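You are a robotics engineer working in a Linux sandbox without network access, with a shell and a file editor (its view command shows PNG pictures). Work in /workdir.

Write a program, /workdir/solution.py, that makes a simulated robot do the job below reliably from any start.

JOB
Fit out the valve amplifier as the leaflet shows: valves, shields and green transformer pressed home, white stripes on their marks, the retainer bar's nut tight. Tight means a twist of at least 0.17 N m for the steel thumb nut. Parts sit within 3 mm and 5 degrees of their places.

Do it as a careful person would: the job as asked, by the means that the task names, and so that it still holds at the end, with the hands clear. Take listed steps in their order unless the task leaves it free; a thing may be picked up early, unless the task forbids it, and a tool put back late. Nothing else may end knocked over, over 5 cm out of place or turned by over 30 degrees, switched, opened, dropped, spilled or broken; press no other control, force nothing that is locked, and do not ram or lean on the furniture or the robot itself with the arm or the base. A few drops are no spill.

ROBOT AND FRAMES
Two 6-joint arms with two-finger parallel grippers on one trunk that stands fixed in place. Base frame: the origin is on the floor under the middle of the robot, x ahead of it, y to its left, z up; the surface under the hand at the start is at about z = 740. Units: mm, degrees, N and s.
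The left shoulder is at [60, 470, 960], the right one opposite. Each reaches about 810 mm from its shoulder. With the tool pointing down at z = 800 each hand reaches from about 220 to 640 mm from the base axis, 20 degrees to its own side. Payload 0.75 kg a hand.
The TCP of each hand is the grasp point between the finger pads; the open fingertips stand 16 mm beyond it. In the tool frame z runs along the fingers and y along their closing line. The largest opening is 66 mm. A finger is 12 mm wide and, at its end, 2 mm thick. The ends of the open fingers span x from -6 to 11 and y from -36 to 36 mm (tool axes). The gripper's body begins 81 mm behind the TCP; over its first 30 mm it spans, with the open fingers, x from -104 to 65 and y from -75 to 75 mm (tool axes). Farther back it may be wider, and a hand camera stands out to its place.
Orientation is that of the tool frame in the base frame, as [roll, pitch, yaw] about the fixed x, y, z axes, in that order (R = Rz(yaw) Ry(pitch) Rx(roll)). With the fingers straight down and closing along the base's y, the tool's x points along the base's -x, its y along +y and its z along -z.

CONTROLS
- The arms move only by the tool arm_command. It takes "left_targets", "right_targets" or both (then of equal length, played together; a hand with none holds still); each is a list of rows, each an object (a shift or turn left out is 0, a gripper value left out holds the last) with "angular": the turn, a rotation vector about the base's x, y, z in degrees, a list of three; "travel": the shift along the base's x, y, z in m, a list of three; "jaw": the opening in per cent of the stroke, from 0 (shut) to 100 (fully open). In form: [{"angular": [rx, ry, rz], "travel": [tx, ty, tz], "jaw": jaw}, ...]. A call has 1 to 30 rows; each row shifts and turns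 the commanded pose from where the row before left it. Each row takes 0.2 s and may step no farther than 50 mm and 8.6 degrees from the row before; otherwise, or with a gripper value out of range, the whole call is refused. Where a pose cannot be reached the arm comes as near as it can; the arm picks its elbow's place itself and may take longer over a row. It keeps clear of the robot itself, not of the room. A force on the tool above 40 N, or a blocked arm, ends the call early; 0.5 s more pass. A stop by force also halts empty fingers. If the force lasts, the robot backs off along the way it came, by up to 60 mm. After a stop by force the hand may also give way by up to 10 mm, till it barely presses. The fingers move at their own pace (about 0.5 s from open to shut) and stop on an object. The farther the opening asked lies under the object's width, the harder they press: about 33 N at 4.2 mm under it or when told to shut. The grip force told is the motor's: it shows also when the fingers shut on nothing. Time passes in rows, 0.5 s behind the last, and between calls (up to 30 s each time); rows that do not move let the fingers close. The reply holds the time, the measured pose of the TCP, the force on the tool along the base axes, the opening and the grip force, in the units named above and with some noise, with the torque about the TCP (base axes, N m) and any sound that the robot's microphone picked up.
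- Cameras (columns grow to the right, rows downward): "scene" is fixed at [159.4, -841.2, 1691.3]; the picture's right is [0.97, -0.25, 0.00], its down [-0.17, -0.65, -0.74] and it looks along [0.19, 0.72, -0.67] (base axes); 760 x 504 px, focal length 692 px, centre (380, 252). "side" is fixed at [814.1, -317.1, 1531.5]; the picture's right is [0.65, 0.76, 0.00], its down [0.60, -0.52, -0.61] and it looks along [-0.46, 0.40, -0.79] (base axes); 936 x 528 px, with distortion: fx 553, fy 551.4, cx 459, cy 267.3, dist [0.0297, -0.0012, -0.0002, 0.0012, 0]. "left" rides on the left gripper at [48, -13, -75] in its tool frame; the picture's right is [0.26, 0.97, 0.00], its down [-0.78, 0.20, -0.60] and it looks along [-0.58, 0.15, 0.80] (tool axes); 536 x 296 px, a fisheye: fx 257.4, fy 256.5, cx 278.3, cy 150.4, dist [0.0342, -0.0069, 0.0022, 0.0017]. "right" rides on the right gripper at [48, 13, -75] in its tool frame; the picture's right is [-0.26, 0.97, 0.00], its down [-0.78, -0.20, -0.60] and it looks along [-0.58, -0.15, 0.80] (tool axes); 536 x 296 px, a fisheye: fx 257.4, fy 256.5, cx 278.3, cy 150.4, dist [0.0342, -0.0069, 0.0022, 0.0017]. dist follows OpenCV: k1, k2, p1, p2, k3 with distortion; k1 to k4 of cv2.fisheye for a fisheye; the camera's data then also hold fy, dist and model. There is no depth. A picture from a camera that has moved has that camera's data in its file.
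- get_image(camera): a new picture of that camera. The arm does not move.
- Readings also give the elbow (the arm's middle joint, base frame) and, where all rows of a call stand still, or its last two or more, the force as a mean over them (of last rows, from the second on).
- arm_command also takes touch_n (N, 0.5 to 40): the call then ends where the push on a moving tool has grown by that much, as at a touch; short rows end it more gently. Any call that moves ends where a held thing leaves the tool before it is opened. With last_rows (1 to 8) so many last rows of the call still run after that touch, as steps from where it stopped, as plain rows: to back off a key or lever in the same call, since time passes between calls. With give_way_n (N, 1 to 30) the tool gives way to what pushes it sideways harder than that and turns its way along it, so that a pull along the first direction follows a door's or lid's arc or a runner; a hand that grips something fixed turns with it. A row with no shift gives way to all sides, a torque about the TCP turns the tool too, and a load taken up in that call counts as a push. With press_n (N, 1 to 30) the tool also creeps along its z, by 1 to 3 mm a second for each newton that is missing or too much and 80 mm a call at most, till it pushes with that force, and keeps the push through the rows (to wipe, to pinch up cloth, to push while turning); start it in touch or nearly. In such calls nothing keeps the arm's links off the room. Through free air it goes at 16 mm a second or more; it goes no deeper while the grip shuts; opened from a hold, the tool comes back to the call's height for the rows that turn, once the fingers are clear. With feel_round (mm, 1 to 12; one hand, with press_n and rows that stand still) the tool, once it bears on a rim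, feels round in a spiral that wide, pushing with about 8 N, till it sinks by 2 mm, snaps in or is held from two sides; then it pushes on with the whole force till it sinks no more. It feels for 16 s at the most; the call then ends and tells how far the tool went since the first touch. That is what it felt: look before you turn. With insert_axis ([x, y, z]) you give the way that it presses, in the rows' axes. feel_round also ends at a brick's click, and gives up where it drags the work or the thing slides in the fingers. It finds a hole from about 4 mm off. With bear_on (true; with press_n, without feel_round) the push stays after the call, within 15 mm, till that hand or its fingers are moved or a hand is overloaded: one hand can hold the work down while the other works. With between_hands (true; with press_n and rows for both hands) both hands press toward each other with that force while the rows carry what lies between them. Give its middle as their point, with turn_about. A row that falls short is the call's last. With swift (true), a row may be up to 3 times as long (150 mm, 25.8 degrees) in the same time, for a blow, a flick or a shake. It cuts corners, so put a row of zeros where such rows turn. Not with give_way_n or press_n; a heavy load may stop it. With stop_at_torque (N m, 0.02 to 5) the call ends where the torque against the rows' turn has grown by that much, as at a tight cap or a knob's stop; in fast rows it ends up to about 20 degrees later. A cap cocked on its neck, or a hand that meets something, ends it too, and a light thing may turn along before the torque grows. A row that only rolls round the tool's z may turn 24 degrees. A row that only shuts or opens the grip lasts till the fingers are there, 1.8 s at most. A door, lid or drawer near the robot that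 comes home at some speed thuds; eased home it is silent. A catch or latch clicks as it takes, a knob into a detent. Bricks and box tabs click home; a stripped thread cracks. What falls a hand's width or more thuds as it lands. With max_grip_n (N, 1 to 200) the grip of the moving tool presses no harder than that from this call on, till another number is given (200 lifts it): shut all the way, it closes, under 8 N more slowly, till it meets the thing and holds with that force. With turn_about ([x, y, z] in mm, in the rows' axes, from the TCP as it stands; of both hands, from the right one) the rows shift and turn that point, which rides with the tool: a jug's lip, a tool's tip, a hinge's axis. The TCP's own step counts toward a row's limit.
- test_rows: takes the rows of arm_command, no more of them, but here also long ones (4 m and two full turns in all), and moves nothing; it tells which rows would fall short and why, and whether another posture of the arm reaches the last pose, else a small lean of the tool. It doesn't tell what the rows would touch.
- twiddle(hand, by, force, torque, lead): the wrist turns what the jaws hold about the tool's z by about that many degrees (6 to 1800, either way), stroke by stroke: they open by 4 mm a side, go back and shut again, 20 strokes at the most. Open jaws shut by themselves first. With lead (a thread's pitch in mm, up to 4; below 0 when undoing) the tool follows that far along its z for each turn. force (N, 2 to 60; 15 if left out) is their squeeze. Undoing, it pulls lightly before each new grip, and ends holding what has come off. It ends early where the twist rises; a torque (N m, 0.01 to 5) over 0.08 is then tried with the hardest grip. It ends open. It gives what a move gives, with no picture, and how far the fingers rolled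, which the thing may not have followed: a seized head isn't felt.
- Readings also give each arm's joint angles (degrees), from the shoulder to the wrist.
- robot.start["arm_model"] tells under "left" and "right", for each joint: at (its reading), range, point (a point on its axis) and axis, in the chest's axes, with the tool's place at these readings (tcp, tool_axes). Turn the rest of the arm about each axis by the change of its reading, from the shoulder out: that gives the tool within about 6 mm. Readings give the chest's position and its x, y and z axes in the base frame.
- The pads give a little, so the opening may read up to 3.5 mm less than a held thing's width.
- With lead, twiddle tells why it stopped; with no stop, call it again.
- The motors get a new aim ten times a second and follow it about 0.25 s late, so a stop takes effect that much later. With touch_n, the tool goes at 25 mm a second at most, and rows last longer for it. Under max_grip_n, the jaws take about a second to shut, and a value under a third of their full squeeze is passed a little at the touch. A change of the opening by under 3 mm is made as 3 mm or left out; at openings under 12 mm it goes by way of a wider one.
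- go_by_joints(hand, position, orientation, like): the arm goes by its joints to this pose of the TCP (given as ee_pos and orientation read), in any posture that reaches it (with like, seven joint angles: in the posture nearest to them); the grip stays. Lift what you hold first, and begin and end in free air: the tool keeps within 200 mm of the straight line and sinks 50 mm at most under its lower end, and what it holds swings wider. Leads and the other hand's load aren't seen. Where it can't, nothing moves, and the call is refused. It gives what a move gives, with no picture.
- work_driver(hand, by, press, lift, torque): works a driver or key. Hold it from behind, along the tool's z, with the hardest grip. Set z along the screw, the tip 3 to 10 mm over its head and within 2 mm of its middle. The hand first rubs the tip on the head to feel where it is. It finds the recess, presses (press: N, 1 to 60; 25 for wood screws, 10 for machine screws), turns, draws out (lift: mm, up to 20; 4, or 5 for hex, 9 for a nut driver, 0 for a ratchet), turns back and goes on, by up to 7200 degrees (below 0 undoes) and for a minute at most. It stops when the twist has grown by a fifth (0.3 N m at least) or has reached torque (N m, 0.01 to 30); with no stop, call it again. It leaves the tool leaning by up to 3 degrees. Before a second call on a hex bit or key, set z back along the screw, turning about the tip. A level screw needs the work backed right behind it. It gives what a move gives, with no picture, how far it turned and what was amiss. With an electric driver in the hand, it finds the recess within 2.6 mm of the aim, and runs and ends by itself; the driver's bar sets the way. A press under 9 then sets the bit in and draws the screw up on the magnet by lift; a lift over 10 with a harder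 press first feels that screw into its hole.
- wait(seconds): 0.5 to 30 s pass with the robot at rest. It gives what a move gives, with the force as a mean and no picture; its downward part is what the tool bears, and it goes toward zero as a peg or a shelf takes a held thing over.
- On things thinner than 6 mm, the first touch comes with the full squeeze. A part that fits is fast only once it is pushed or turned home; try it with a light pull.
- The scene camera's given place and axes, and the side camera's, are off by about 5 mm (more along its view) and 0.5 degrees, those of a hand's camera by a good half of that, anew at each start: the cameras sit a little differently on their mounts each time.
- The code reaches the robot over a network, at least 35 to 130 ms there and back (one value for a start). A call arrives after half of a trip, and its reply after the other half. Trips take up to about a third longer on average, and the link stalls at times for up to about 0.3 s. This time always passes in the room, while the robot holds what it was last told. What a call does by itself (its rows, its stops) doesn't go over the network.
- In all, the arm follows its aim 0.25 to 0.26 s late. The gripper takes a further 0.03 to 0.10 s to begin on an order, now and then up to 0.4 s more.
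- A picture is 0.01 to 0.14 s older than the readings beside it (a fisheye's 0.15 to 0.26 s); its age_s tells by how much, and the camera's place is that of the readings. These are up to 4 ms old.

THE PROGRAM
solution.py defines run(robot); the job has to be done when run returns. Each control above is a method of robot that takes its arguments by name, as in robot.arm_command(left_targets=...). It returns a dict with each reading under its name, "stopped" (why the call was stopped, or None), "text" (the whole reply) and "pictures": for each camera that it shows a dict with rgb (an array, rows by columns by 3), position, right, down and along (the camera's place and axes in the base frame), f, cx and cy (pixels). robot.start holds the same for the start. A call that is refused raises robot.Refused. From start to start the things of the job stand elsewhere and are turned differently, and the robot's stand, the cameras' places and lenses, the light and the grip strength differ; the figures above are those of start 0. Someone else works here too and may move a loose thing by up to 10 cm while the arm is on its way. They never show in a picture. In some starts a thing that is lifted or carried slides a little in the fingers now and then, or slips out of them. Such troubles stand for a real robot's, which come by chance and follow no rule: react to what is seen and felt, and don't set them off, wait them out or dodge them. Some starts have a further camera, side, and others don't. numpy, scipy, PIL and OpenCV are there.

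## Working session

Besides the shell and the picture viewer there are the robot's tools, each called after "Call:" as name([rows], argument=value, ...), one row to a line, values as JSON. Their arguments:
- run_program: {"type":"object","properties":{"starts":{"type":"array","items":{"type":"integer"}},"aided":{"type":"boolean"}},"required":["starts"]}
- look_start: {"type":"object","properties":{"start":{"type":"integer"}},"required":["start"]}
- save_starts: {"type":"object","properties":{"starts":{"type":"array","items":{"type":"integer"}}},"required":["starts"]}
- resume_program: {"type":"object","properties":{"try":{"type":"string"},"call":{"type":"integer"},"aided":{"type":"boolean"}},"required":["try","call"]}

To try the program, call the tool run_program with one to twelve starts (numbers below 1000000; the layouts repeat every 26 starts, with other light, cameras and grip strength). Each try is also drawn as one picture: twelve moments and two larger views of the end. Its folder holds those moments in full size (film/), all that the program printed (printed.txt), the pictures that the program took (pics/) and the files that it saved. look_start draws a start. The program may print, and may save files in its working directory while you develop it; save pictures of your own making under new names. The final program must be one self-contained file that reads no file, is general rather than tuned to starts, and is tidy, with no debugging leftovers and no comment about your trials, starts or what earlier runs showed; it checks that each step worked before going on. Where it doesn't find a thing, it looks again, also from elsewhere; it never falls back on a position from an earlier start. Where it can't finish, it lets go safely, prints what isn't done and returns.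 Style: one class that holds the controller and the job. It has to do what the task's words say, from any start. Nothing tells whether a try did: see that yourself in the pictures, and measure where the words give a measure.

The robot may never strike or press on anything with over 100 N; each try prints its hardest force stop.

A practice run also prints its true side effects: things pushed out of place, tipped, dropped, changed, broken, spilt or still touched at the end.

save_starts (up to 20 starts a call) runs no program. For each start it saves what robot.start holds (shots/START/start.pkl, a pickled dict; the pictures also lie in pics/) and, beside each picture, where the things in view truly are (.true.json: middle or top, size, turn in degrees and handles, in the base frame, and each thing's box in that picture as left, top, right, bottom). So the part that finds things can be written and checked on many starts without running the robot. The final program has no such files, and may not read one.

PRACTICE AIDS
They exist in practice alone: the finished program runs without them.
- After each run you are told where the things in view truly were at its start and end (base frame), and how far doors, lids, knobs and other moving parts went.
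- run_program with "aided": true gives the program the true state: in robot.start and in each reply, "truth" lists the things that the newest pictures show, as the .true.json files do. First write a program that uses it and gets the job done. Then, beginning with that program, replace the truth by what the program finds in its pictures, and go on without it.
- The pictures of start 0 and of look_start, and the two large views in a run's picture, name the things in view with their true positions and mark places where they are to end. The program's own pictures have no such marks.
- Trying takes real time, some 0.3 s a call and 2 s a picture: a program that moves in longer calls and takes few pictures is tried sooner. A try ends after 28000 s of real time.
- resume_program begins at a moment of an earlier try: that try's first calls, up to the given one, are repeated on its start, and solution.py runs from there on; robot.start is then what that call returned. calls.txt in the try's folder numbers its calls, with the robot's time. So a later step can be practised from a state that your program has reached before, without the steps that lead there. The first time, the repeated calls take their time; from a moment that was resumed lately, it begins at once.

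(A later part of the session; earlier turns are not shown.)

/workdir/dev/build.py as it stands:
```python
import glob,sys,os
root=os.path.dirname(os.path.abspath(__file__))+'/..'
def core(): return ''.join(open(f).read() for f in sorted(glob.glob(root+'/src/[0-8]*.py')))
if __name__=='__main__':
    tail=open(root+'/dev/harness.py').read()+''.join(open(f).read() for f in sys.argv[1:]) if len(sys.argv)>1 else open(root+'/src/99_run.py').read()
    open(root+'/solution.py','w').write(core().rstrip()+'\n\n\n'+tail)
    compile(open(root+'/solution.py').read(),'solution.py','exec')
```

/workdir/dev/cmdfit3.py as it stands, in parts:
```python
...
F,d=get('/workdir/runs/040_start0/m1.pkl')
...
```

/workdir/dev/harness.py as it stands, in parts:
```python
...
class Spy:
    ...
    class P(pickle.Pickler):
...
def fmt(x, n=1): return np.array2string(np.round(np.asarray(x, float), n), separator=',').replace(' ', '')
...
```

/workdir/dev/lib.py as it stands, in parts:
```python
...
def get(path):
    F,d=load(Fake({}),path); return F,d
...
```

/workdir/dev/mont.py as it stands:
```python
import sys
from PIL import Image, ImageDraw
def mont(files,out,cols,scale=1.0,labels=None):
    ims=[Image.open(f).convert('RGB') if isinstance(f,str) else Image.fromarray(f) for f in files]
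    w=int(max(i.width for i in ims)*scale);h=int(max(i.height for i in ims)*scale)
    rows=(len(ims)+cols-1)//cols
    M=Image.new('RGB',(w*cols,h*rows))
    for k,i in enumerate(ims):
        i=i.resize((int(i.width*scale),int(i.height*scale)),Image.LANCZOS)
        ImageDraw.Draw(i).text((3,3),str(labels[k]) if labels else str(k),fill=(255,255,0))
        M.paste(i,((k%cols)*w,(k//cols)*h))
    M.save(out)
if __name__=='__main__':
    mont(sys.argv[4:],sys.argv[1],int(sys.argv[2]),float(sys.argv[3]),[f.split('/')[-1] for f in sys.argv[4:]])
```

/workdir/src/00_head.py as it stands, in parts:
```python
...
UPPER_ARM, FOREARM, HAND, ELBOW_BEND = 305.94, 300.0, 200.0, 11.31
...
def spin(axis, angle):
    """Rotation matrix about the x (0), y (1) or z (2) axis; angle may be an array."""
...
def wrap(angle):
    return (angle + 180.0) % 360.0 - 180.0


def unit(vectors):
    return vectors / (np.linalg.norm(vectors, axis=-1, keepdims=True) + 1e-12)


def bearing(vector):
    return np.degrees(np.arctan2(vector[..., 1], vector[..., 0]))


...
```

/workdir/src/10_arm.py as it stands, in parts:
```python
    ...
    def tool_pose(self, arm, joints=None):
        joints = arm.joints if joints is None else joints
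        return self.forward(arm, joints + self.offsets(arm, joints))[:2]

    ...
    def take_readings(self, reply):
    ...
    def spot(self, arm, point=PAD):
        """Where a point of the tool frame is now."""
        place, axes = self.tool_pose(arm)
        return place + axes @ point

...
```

```bash
cd /workdir/dev; export PYTHONPATH=$PYTHONPATH:.; python3 tr5.py 048_start42 222 247 | cut -c1-200;  python3 tr5.py 048_start42 598 619 | cut -c1-200
```

```text
m5
view 4
222 image [('large v', [561.0, 21.0, 840.0], 0), ('small v', [630.0, 110.0, 844.0], 0)]
223 l  4 cmd    3.7    4.7   -2.0 | foot   -0.3    1.1    5.0 tilt   -0.1   -0.0 | Fz   1.9 | tq/k   0.03   0.97  -0.24  -0.11   0.00  -0.13 gap 19.6 
224 l  4 cmd    1.1   -3.8    0.9 | foot    3.6    0.5    7.3 tilt   -0.9   -0.0 | Fz   2.1 | tq/k  -0.04   0.87  -0.08  -0.02   0.20  -0.04 gap 19.6 
225 l  4 cmd   -0.8   -0.2   -0.7 | foot    3.1    1.1    6.9 tilt   -0.7   -0.2 | Fz   2.3 | tq/k   0.02   0.41   0.13   0.21  -0.09   0.26 gap 19.6 
226 l  4 cmd   -0.6   -0.5   -0.5 | foot    3.2    0.1    6.9 tilt   -0.8    0.0 | Fz   2.3 | tq/k   0.06   0.40   0.21   0.21   0.17   0.22 gap 19.6 
227 l  4 cmd   -0.7   -0.0   -0.6 | foot    1.3    0.1    5.3 tilt   -0.3    0.0 | Fz   1.4 | tq/k  -0.02   0.60   0.04   0.24   0.48   0.24 gap 19.6 
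228 l  3 cmd   -1.0   -0.0   -7.4 | foot    0.5   -0.3    2.3 tilt    0.1    0.1 | Fz   3.5 | tq/k   0.06   0.77   0.14   0.08  -0.05   0.12 gap 19.6 
229 l  3 cmd   -0.7   -0.0   -4.8 | foot   -0.1   -0.8   -0.6 tilt    0.3    0.2 | Fz   6.7 | tq/k   0.10   1.21   0.27   0.08  -0.60   0.08 gap 19.6 
230 l  3 cmd   -0.4   -0.0   -2.5 | foot    0.2   -1.0   -0.7 tilt    0.4    0.3 | Fz   4.4 | tq/k   0.13   1.56  -0.03  -0.08   0.47  -0.06 gap 19.6 
231 l  3 cmd   -0.4   -0.0   -2.9 | foot    0.3   -0.9   -0.8 tilt    0.4    0.2 | Fz   9.4 | tq/k   0.36   1.76   0.39  -0.11  -0.68  -0.05 gap 19.6 
232 l  4 cmd   -0.3    4.8    1.5 | foot    0.5   -0.3   -0.8 tilt    0.4    0.6 | Fz   6.8 | tq/k  -0.05   1.47   0.26  -0.22  -0.18  -0.21 gap 19.6 
233 l  4 cmd    0.4   -5.0    0.0 | foot   -0.1   -0.3   -0.7 tilt    0.6    0.4 | Fz   5.3 | tq/k   0.22   1.78  -0.01  -0.02   0.41   0.03 gap 19.6 
234 l  4 cmd    2.0    5.4    0.7 | foot    1.9    0.4   -2.7 tilt   -0.0    0.5 | Fz   5.0 | tq/k  -0.10   1.10   0.11   0.11  -0.34   0.12 gap 19.6 
235 l  4 cmd   -3.8    0.3   -0.8 | foot   -1.8    0.6   -5.4 tilt    1.1    0.4 | Fz  -0.1 | tq/k  -0.27   0.58  -0.14  -0.07   0.80  -0.03 gap 19.2 
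236 l  3 cmd    2.5    0.1   -2.4 | foot   -1.5    0.6   -5.6 tilt    1.1    0.3 | Fz   5.9 | tq/k  -0.24   1.59  -0.01  -0.00  -0.21  -0.02 gap 19.2 
237 l  3 cmd   -2.3   -0.1   -4.8 | foot   -1.4    0.5   -5.8 tilt    1.1    0.4 | Fz   6.5 | tq/k  -0.27   1.72   0.10   0.03   0.03  -0.00 gap 19.2 
238 l  3 cmd    2.3    0.1    5.8 | foot   -1.1    0.4   -5.8 tilt    1.0    0.4 | Fz   4.6 | tq/k  -0.16   1.43  -0.08  -0.02   0.01  -0.03 gap 19.2 
239 l  3 cmd   -1.5   -0.1   -3.0 | foot   -0.8    0.4   -5.9 tilt    0.9    0.3 | Fz   5.1 | tq/k  -0.32   1.20   0.16  -0.26  -0.02  -0.19 gap 19.2 
240 l  3 cmd   -4.4   -2.4  -12.8 | foot   -0.8    0.2   -6.4 tilt    0.9    0.6 | Fz  10.3 | tq/k  -0.06   2.08   0.54   0.02  -0.14   0.01 gap 19.2 
241 l  3 cmd   -5.2   -0.1  -15.0 | foot   -0.9    0.3   -6.9 tilt    0.9    0.3 | Fz  14.3 | tq/k   0.11   3.20   0.77  -0.11   0.51  -0.05 gap 19.2 
242 l  3 cmd   -4.1   -0.1  -11.1 | foot   -1.9    0.2   -7.2 tilt    1.2    0.4 | Fz  18.7 | tq/k  -0.21   4.09   0.96  -0.16   0.33  -0.17 gap 19.2 
243 l  3 cmd   -4.3   -0.1  -11.0 | foot   -2.3    0.1   -7.5 tilt    1.3    0.4 | Fz  21.3 | tq/k  -0.07   4.83   1.08  -0.13   0.69  -0.05 gap 19.2 
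244 l  3 cmd   -4.5   -0.1  -10.9 | foot   -3.5   -0.1   -8.3 tilt    1.7    0.4 | Fz  23.3 | tq/k  -0.02   5.46   1.10  -0.06   0.86  -0.09 gap 19.2 
245 l  3 cmd   -4.7   -0.1  -10.8 | foot   -4.6   -0.1   -9.6 tilt    2.0    0.5 | Fz  28.0 | tq/k  -0.37   6.20   1.38  -0.01   0.47  -0.01 gap 19.6 
246 l  3 cmd   -4.9   -0.1  -10.7 | foot   -5.1   -0.2  -10.2 tilt    2.2    0.5 | Fz  30.8 | tq/k  -0.13   7.10   1.46   0.06   0.91   0.07 gap 19.6 
247 l  3 cmd   -5.0   -0.1  -10.6 | foot   -5.7   -0.2  -10.9 tilt    2.3    0.5 | Fz  34.6 | tq/k  -0.02   7.45   1.92  -0.14   0.77  -0.11 gap 19.6 
m15
view 1
598 image [('large v', [487.0, 16.0, 840.0], 0), ('large v', [561.0, 21.0, 840.0], 0), ('small v', [581.0, 105.0, 824.0], 0), ('small v', [529.0, 101.0, 824.0], 0), ('green t', [475.0, 97.0, 823.0], 0Traceback (most recent call last):
  File "/workdir/dev/tr5.py", line 19, in <module>
    rel=(foot-F.on_amp(*q,RIM,amp))@R; up=(A@ins[1])[:,2]-amp[1][:,2]
                                                          ~~~^^^
TypeError: 'NoneType' object is not subscriptable
```

```bash
cd /workdir/dev; export PYTHONPATH=$PYTHONPATH:.; cat > t42.py <<'EOF'
from lib import *
import re
for run in sorted(glob.glob('/workdir/runs/04[78]_start*')):
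    T=open(run+'/printed.txt').read(); D=[(n,int(c)) for n,c in re.findall(r'dump (\S+) call (\d+)',T)]; cur=None
    for m in re.finditer(r'#(\d+) press\((\d+)\) (\w+)',T):
        b,n,ok=int(m[1]),int(m[2]),m[3]; kind=re.findall(r'==== \w+ .*?: (\w+) at',T[:m.start()])[-1]
        name=next((x for x,c in D if c>=b),None)
        if name is None: continue
        if name!=cur: F,d=get(f'{run}/{name}.pkl'); cur=name
        L=[e for e in d['log'] if b-n<=e[0]<=b and e[1]=='arm_command']
        if len(L)<2: continue
        side='left' if 'left_targets' in L[-1][2] else 'right'; arm=F.arms[side]; P=[]
        for e in L: F.take_readings(e[3]); P.append(F.spot(arm))
        A=F.tool_pose(arm); out=unit((P[0]-arm.shoulder)*(1,1,0)); st=np.linalg.norm(A[0]-A[1][:,2]*HAND-arm.shoulder)
        dl=(np.array(P[1:])-P[0])@spin(2,bearing(out))
        print(run[-2:],b,kind.ljust(6),ok[0],'st %.0f lean %2.0f rel %4.0f'%(st,np.degrees(np.arccos(-A[1][2,2])),wrap(bearing(A[1][:,2])-bearing(out))),'x',fmt(dl[:,0]),'y',fmt(dl[-1,1]),'F %.0f'%np.linalg.norm(L[-1][3][side+'_force']))
EOF
python3 t42.py > /tmp/press.txt; sort -k3,3 -k6,6n /tmp/press.txt
```

```text
45 348 green  T st 451 lean 19 rel   45 x [-0.,-0.,0.6] y 0.2 F 21
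43 327 green  T st 501 lean  7 rel -177 x [0.1,-0.6] y 0.7 F 19
30 357 green  T st 504 lean 15 rel   17 x [0.,0.] y -0.4 F 22
42 535 green  T st 515 lean 15 rel   24 x [0.1,0.3,0.3] y 0.3 F 19
30 338 green  T st 522 lean 16 rel  -54 x [0.2,0.3,1.9] y 0.6 F 17
46 298 green  T st 544 lean 15 rel   -2 x [0.1,-0.,-0.6] y -0.2 F 23
38 214 green  T st 547 lean 45 rel  -45 x [0.,0.8] y -0.3 F 23
40 492 green  T st 551 lean 15 rel  -29 x [-0.1,-0.2,-0.4,0.1] y -0.2 F 29
35 361 green  T st 567 lean 15 rel  -59 x [0.1,0.1,-0.2] y 0.4 F 23
36 469 green  T st 574 lean 40 rel   32 x [0.4,0.3] y 0.5 F 20
29 224 green  T st 575 lean 10 rel   42 x [0.1,0.4] y -0.5 F 14
31 165 green  T st 589 lean 30 rel  -75 x [0.2] y -0.7 F 24
37 394 green  T st 594 lean 31 rel   63 x [-0.3,-0.5,-1.9] y 0. F 26
30 506 large  T st 508 lean 31 rel   -6 x [-0.2,-0.4,-0.] y -0.4 F 20
43 370 large  T st 525 lean 39 rel  -28 x [-0.,-0.1,-0.2] y -0.1 F 22
42 491 large  T st 527 lean 29 rel   -5 x [-0.2,-0.1,-0.4,-0.3] y -0.4 F 21
35 533 large  T st 530 lean 15 rel   -5 x [0.2,0.4,0.5,0.5] y -0.3 F 25
37 227 large  F st 533 lean 39 rel   -1 x [-0.6,-0.7,-0.8,-0.9,-0.9,-0.7] y -0.7 F 9
40 179 large  T st 534 lean 40 rel  -12 x [-0.1,0.,-0.5,-0.1] y 0.6 F 24
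45 170 large  T st 534 lean 40 rel  -10 x [-0.2,-0.6,-1.1] y 0.3 F 17
35 220 large  T st 535 lean 35 rel  -22 x [0.2,0.3,0.3,0.3,0.3] y 0.5 F 27
45 388 large  T st 535 lean 14 rel   54 x [-0.2,-0.1,0.2,0.1,-0.] y -0. F 27
37 325 large  T st 536 lean 40 rel  -12 x [0.2,0.1,0.9] y 2.2 F 20
37 701 large  T st 536 lean 20 rel   13 x [-0.,0.1,0.1,0.2] y 1. F 26
29 461 large  T st 537 lean 19 rel    2 x [-0.1,-0.,-0.2,-0.1] y 0.1 F 21
35 246 large  T st 541 lean 34 rel   27 x [-0.2,-0.2,-0.3,-0.3] y -0.1 F 20
40 302 large  T st 544 lean 36 rel   20 x [0.2,0.2,-0.2,-0.5] y -0.1 F 24
27 633 large  F st 546 lean 14 rel  143 x [0.1,0.2,0.4,0.1,0.2,0.3,0.3,0.3] y 0.1 F 2
30 448 large  T st 547 lean 20 rel    4 x [0.1,0.1,-0.2,-0.4] y 0.3 F 24
42 171 large  T st 555 lean 63 rel  -32 x [-0.1,-0.2,-0.3,-0.2] y 0.5 F 23
27 592 large  F st 556 lean 15 rel  174 x [0.1,0.2,0.7,0.6,0.7,0.7,1.3,1.2] y 0.3 F 40
38 428 large  T st 559 lean 19 rel  -54 x [0.1,-0.1,-0.,-0.5] y -1.7 F 23
37 347 large  T st 561 lean 40 rel  -34 x [-0.1,-0.1,-0.3,-0.3] y 0. F 30
46 465 large  T st 561 lean 14 rel  -46 x [-0.,-0.2,-0.7,-0.5] y 0.3 F 19
31 410 large  T st 562 lean 20 rel  -93 x [0.3,0.3,0.4,0.5] y 0.6 F 28
40 202 large  T st 563 lean 40 rel   37 x [0.1,0.1,-0.] y -0.2 F 22
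29 168 large  T st 567 lean 46 rel  -17 x [-0.1,0.1,0.1,0.2] y -0.9 F 26
38 136 large  T st 570 lean 40 rel  -14 x [0.2,0.1,0.,-0.1] y 0.2 F 22
46 255 large  T st 572 lean 39 rel   53 x [-0.1,0.,-0.,-0.1] y -0. F 27
43 123 large  T st 573 lean 20 rel   74 x [0.3,0.5,0.5,0.6] y 0.4 F 27
31 348 large  T st 581 lean 15 rel   66 x [0.5,0.6,0.8,0.5] y 0. F 32
35 647 shield T st 437 lean 14 rel  -53 x [0.1,0.1,0.1,-0.3] y -0.1 F 27
37 819 shield T st 440 lean 15 rel    9 x [0.,0.,-1.1] y 0.2 F 17
30 597 shield T st 446 lean 16 rel    7 x [-0.,-0.1,-0.2] y 0.1 F 19
29 579 shield T st 447 lean 14 rel  -32 x [-0.1,-0.2,-0.5,-0.8] y 0.6 F 22
38 566 shield T st 447 lean 15 rel  -47 x [0.2,0.2,-0.3] y -0.3 F 24
46 649 shield T st 457 lean 14 rel  -67 x [0.4,0.4,0.1] y 0.7 F 24
35 610 shield T st 461 lean 13 rel  -32 x [0.2,0.2,0.2,-0.5] y -0.1 F 24
43 413 shield T st 463 lean 14 rel   27 x [0.1,0.1,0.5] y 0.3 F 17
46 543 shield T st 471 lean 14 rel  -41 x [-0.1,-0.2,-0.1] y -0.1 F 24
38 525 shield T st 474 lean 14 rel  -35 x [0.1,0.1,0.3] y -0. F 27
29 543 shield T st 478 lean 15 rel  -32 x [0.1,0.1,-0.,-0.3] y 0.5 F 20
45 425 shield T st 483 lean 16 rel   13 x [0.1,0.3,0.] y -0.5 F 23
46 504 shield T st 485 lean 20 rel   24 x [0.1,-0.,-0.4] y 0.3 F 22
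35 570 shield T st 489 lean 14 rel  -19 x [0.2,-0.,0.3] y -0.2 F 20
37 775 shield T st 492 lean 14 rel  -12 x [0.,-0.2,-0.5] y -0.1 F 21
30 630 shield T st 494 lean 15 rel  -29 x [-0.1,0.,-0.1] y 0.1 F 23
30 558 shield T st 505 lean 26 rel   -0 x [-0.,0.1,-0.,-0.7] y -0.4 F 24
29 499 shield T st 509 lean 14 rel   -8 x [-0.3,-0.6,-1.2] y 0.2 F 21
38 485 shield T st 510 lean 14 rel  -32 x [0.1,0.2,-0.2] y -0.2 F 22
45 465 shield T st 516 lean 15 rel  -46 x [0.1,0.,-0.2] y 0.4 F 23
43 476 shield T st 534 lean  5 rel   64 x [0.,0.1,-0.4] y -0.7 F 21
37 737 shield T st 537 lean 14 rel   -2 x [0.2,0.4,-0.6] y -0.1 F 23
43 522 shield T st 539 lean 15 rel   32 x [0.1,0.2,-0.1] y -0.2 F 24
45 577 shield T st 548 lean 15 rel  -30 x [-0.3,-0.3,-0.4,-0.5] y 0.4 F 24
31 573 shield T st 549 lean 34 rel   44 x [0.1,0.1,-0.5] y -0.9 F 21
31 614 shield T st 554 lean 14 rel   39 x [-0.6,-0.7,-1.,-1.6] y -1.1 F 22
31 522 shield T st 577 lean 40 rel   44 x [-0.2,-0.7,-0.7] y -0. F 19
35 441 small  T st 364 lean 40 rel  -36 x [0.,0.1,0.2,0.3] y -0.6 F 25
43 297 small  T st 392 lean 42 rel   31 x [0.1,-0.,-0.4] y -0.6 F 22
38 296 small  T st 417 lean 39 rel  -37 x [-0.2,-0.2,-0.3,-0.7] y -0.3 F 26
29 395 small  T st 431 lean 24 rel  -40 x [-0.,-0.1,-0.3,-0.4,-0.5] y 0.2 F 27
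46 607 small  T st 442 lean 15 rel  -45 x [0.1,-0.,0.1,-0.2] y 0.4 F 22
37 510 small  T st 450 lean 14 rel  -23 x [0.,0.,-0.1,-0.1] y 0.3 F 20
38 333 small  T st 450 lean 14 rel  -45 x [-0.,0.2,0.2,0.2,-0.] y 0.3 F 30
29 320 small  T st 459 lean 39 rel  -38 x [0.,0.,-0.5,-0.6] y 0.3 F 25
46 419 small  T st 459 lean 16 rel  -71 x [-0.1,-0.1,-0.2,-0.5] y 0.2 F 24
29 356 small  T st 474 lean 14 rel  -17 x [0.,-0.,-0.2,-0.3,-0.4] y 0. F 26
46 337 small  T st 481 lean 15 rel  -56 x [0.,-0.1,-0.1,-0.4] y 0.5 F 24
38 258 small  T st 489 lean 20 rel  -23 x [-0.1,-0.4,-0.5,-0.5,-0.4] y -0.4 F 26
37 475 small  T st 494 lean 15 rel  -18 x [-0.1,-0.2,-0.3,-0.5,-0.6] y 0.4 F 25
45 291 small  T st 506 lean 15 rel  -27 x [-0.1,-0.3,-0.5,-0.3] y 0.1 F 21
46 159 small  T st 507 lean 15 rel   42 x [-0.2,-0.3,-0.4,-0.3] y 0.4 F 24
45 211 small  T st 526 lean 16 rel  -77 x [-0.,0.1,0.1,0.1] y -0.5 F 26
42 441 small  T st 532 lean 20 rel   12 x [-0.3,-0.4,-0.6,-0.7,-0.1] y -0.5 F 32
43 195 small  T st 533 lean 16 rel  -76 x [0.,0.2,0.1] y 0.1 F 25
35 106 small  T st 540 lean 39 rel  -37 x [-0.2,-0.3,-0.4,-0.2] y 0.2 F 20
40 598 small  T st 544 lean 15 rel  -27 x [0.1,0.1,0.1,0.] y 0.3 F 26
43 259 small  T st 551 lean 10 rel   25 x [0.,-0.1,-0.2,-0.4] y 0.1 F 22
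45 538 small  T st 553 lean 14 rel  -37 x [-0.,0.1,-0.,-0.] y 0.4 F 24
42 322 small  T st 554 lean 24 rel  -14 x [0.1,-0.2,-0.6,-0.8,-0.9] y -0.4 F 26
30 175 small  T st 555 lean 49 rel  -55 x [-0.,-0.1,-0.,-0.2] y -0.3 F 27
27 110 small  T st 556 lean 41 rel  -61 x [-0.1,-0.2,-0.8,-0.8,-0.4] y -0. F 29
30 286 small  T st 556 lean 60 rel  -43 x [-0.,0.2,0.] y -0.5 F 23
36 511 small  T st 556 lean 25 rel   -2 x [0.,-0.5,-0.6,-1.,-0.6] y -0. F 25
27 287 small  F st 558 lean 40 rel  -80 x [-1.2] y 0.7 F 16
36 583 small  T st 558 lean  9 rel  -48 x [0.1,0.3,0.3,0.3] y -0.1 F 30
30 111 small  T st 559 lean 15 rel   62 x [0.,-0.1,0.,-0.2] y 0.1 F 26
36 547 small  T st 559 lean 19 rel  -34 x [-0.,0.1,0.3,-0.1] y -0.2 F 33
42 275 small  F st 560 lean 31 rel   -2 x [0.1,0.2,-0.6,-1.,-1.3,-4.8,-11.6] y -0.8 F 32
27 308 small  T st 562 lean 36 rel  -81 x [-0.1,0.,0.6,0.8,1.9] y 0.7 F 25
42 247 small  F st 562 lean 33 rel   -2 x [-0.,-0.2,-0.9,-1.2,-2.1,-3.,-3.3,-3.8] y -0.4 F 36
27 145 small  T st 564 lean 10 rel  -33 x [-0.1,0.1,0.1,0.1,-0.3] y -0.4 F 23
31 291 small  T st 564 lean 15 rel   49 x [-0.1,-0.1,-0.,-0.1] y 0.6 F 33
45 251 small  T st 564 lean 10 rel   68 x [-0.2,-0.2,0.1,0.,-0.] y -0.5 F 37
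40 436 small  T st 567 lean 17 rel   -6 x [-0.4,-0.5,-0.4,-1.] y 0.1 F 23
37 437 small  T st 571 lean 46 rel  -18 x [-0.1,-0.2,-0.4] y -0.2 F 24
31 209 small  T st 574 lean 40 rel   42 x [-0.1,-0.3,-0.2,-0.4] y -0. F 25
31 248 small  T st 575 lean 17 rel    1 x [0.4,0.3,0.3,0.2,-0.] y -0.9 F 27
40 679 small  F st 576 lean 55 rel  -39 x [0.2,0.5,0.4,0.5,0.6,0.9] y -0.5 F 22
40 642 small  F st 578 lean 53 rel  -39 x [0.5,1.9,1.9,1.9,2.,1.9,1.6,1.4] y -0.2 F 22
42 619 small  T st 579 lean 30 rel   13 x [-0.1,-0.3,-0.5,-1.] y -0.2 F 24
31 477 small  T st 581 lean 35 rel   41 x [0.1,0.1,0.,0.] y -0.1 F 23
35 398 small  T st 587 lean 30 rel   12 x [0.1,-0.,-0.2,-0.4] y -0. F 23
```

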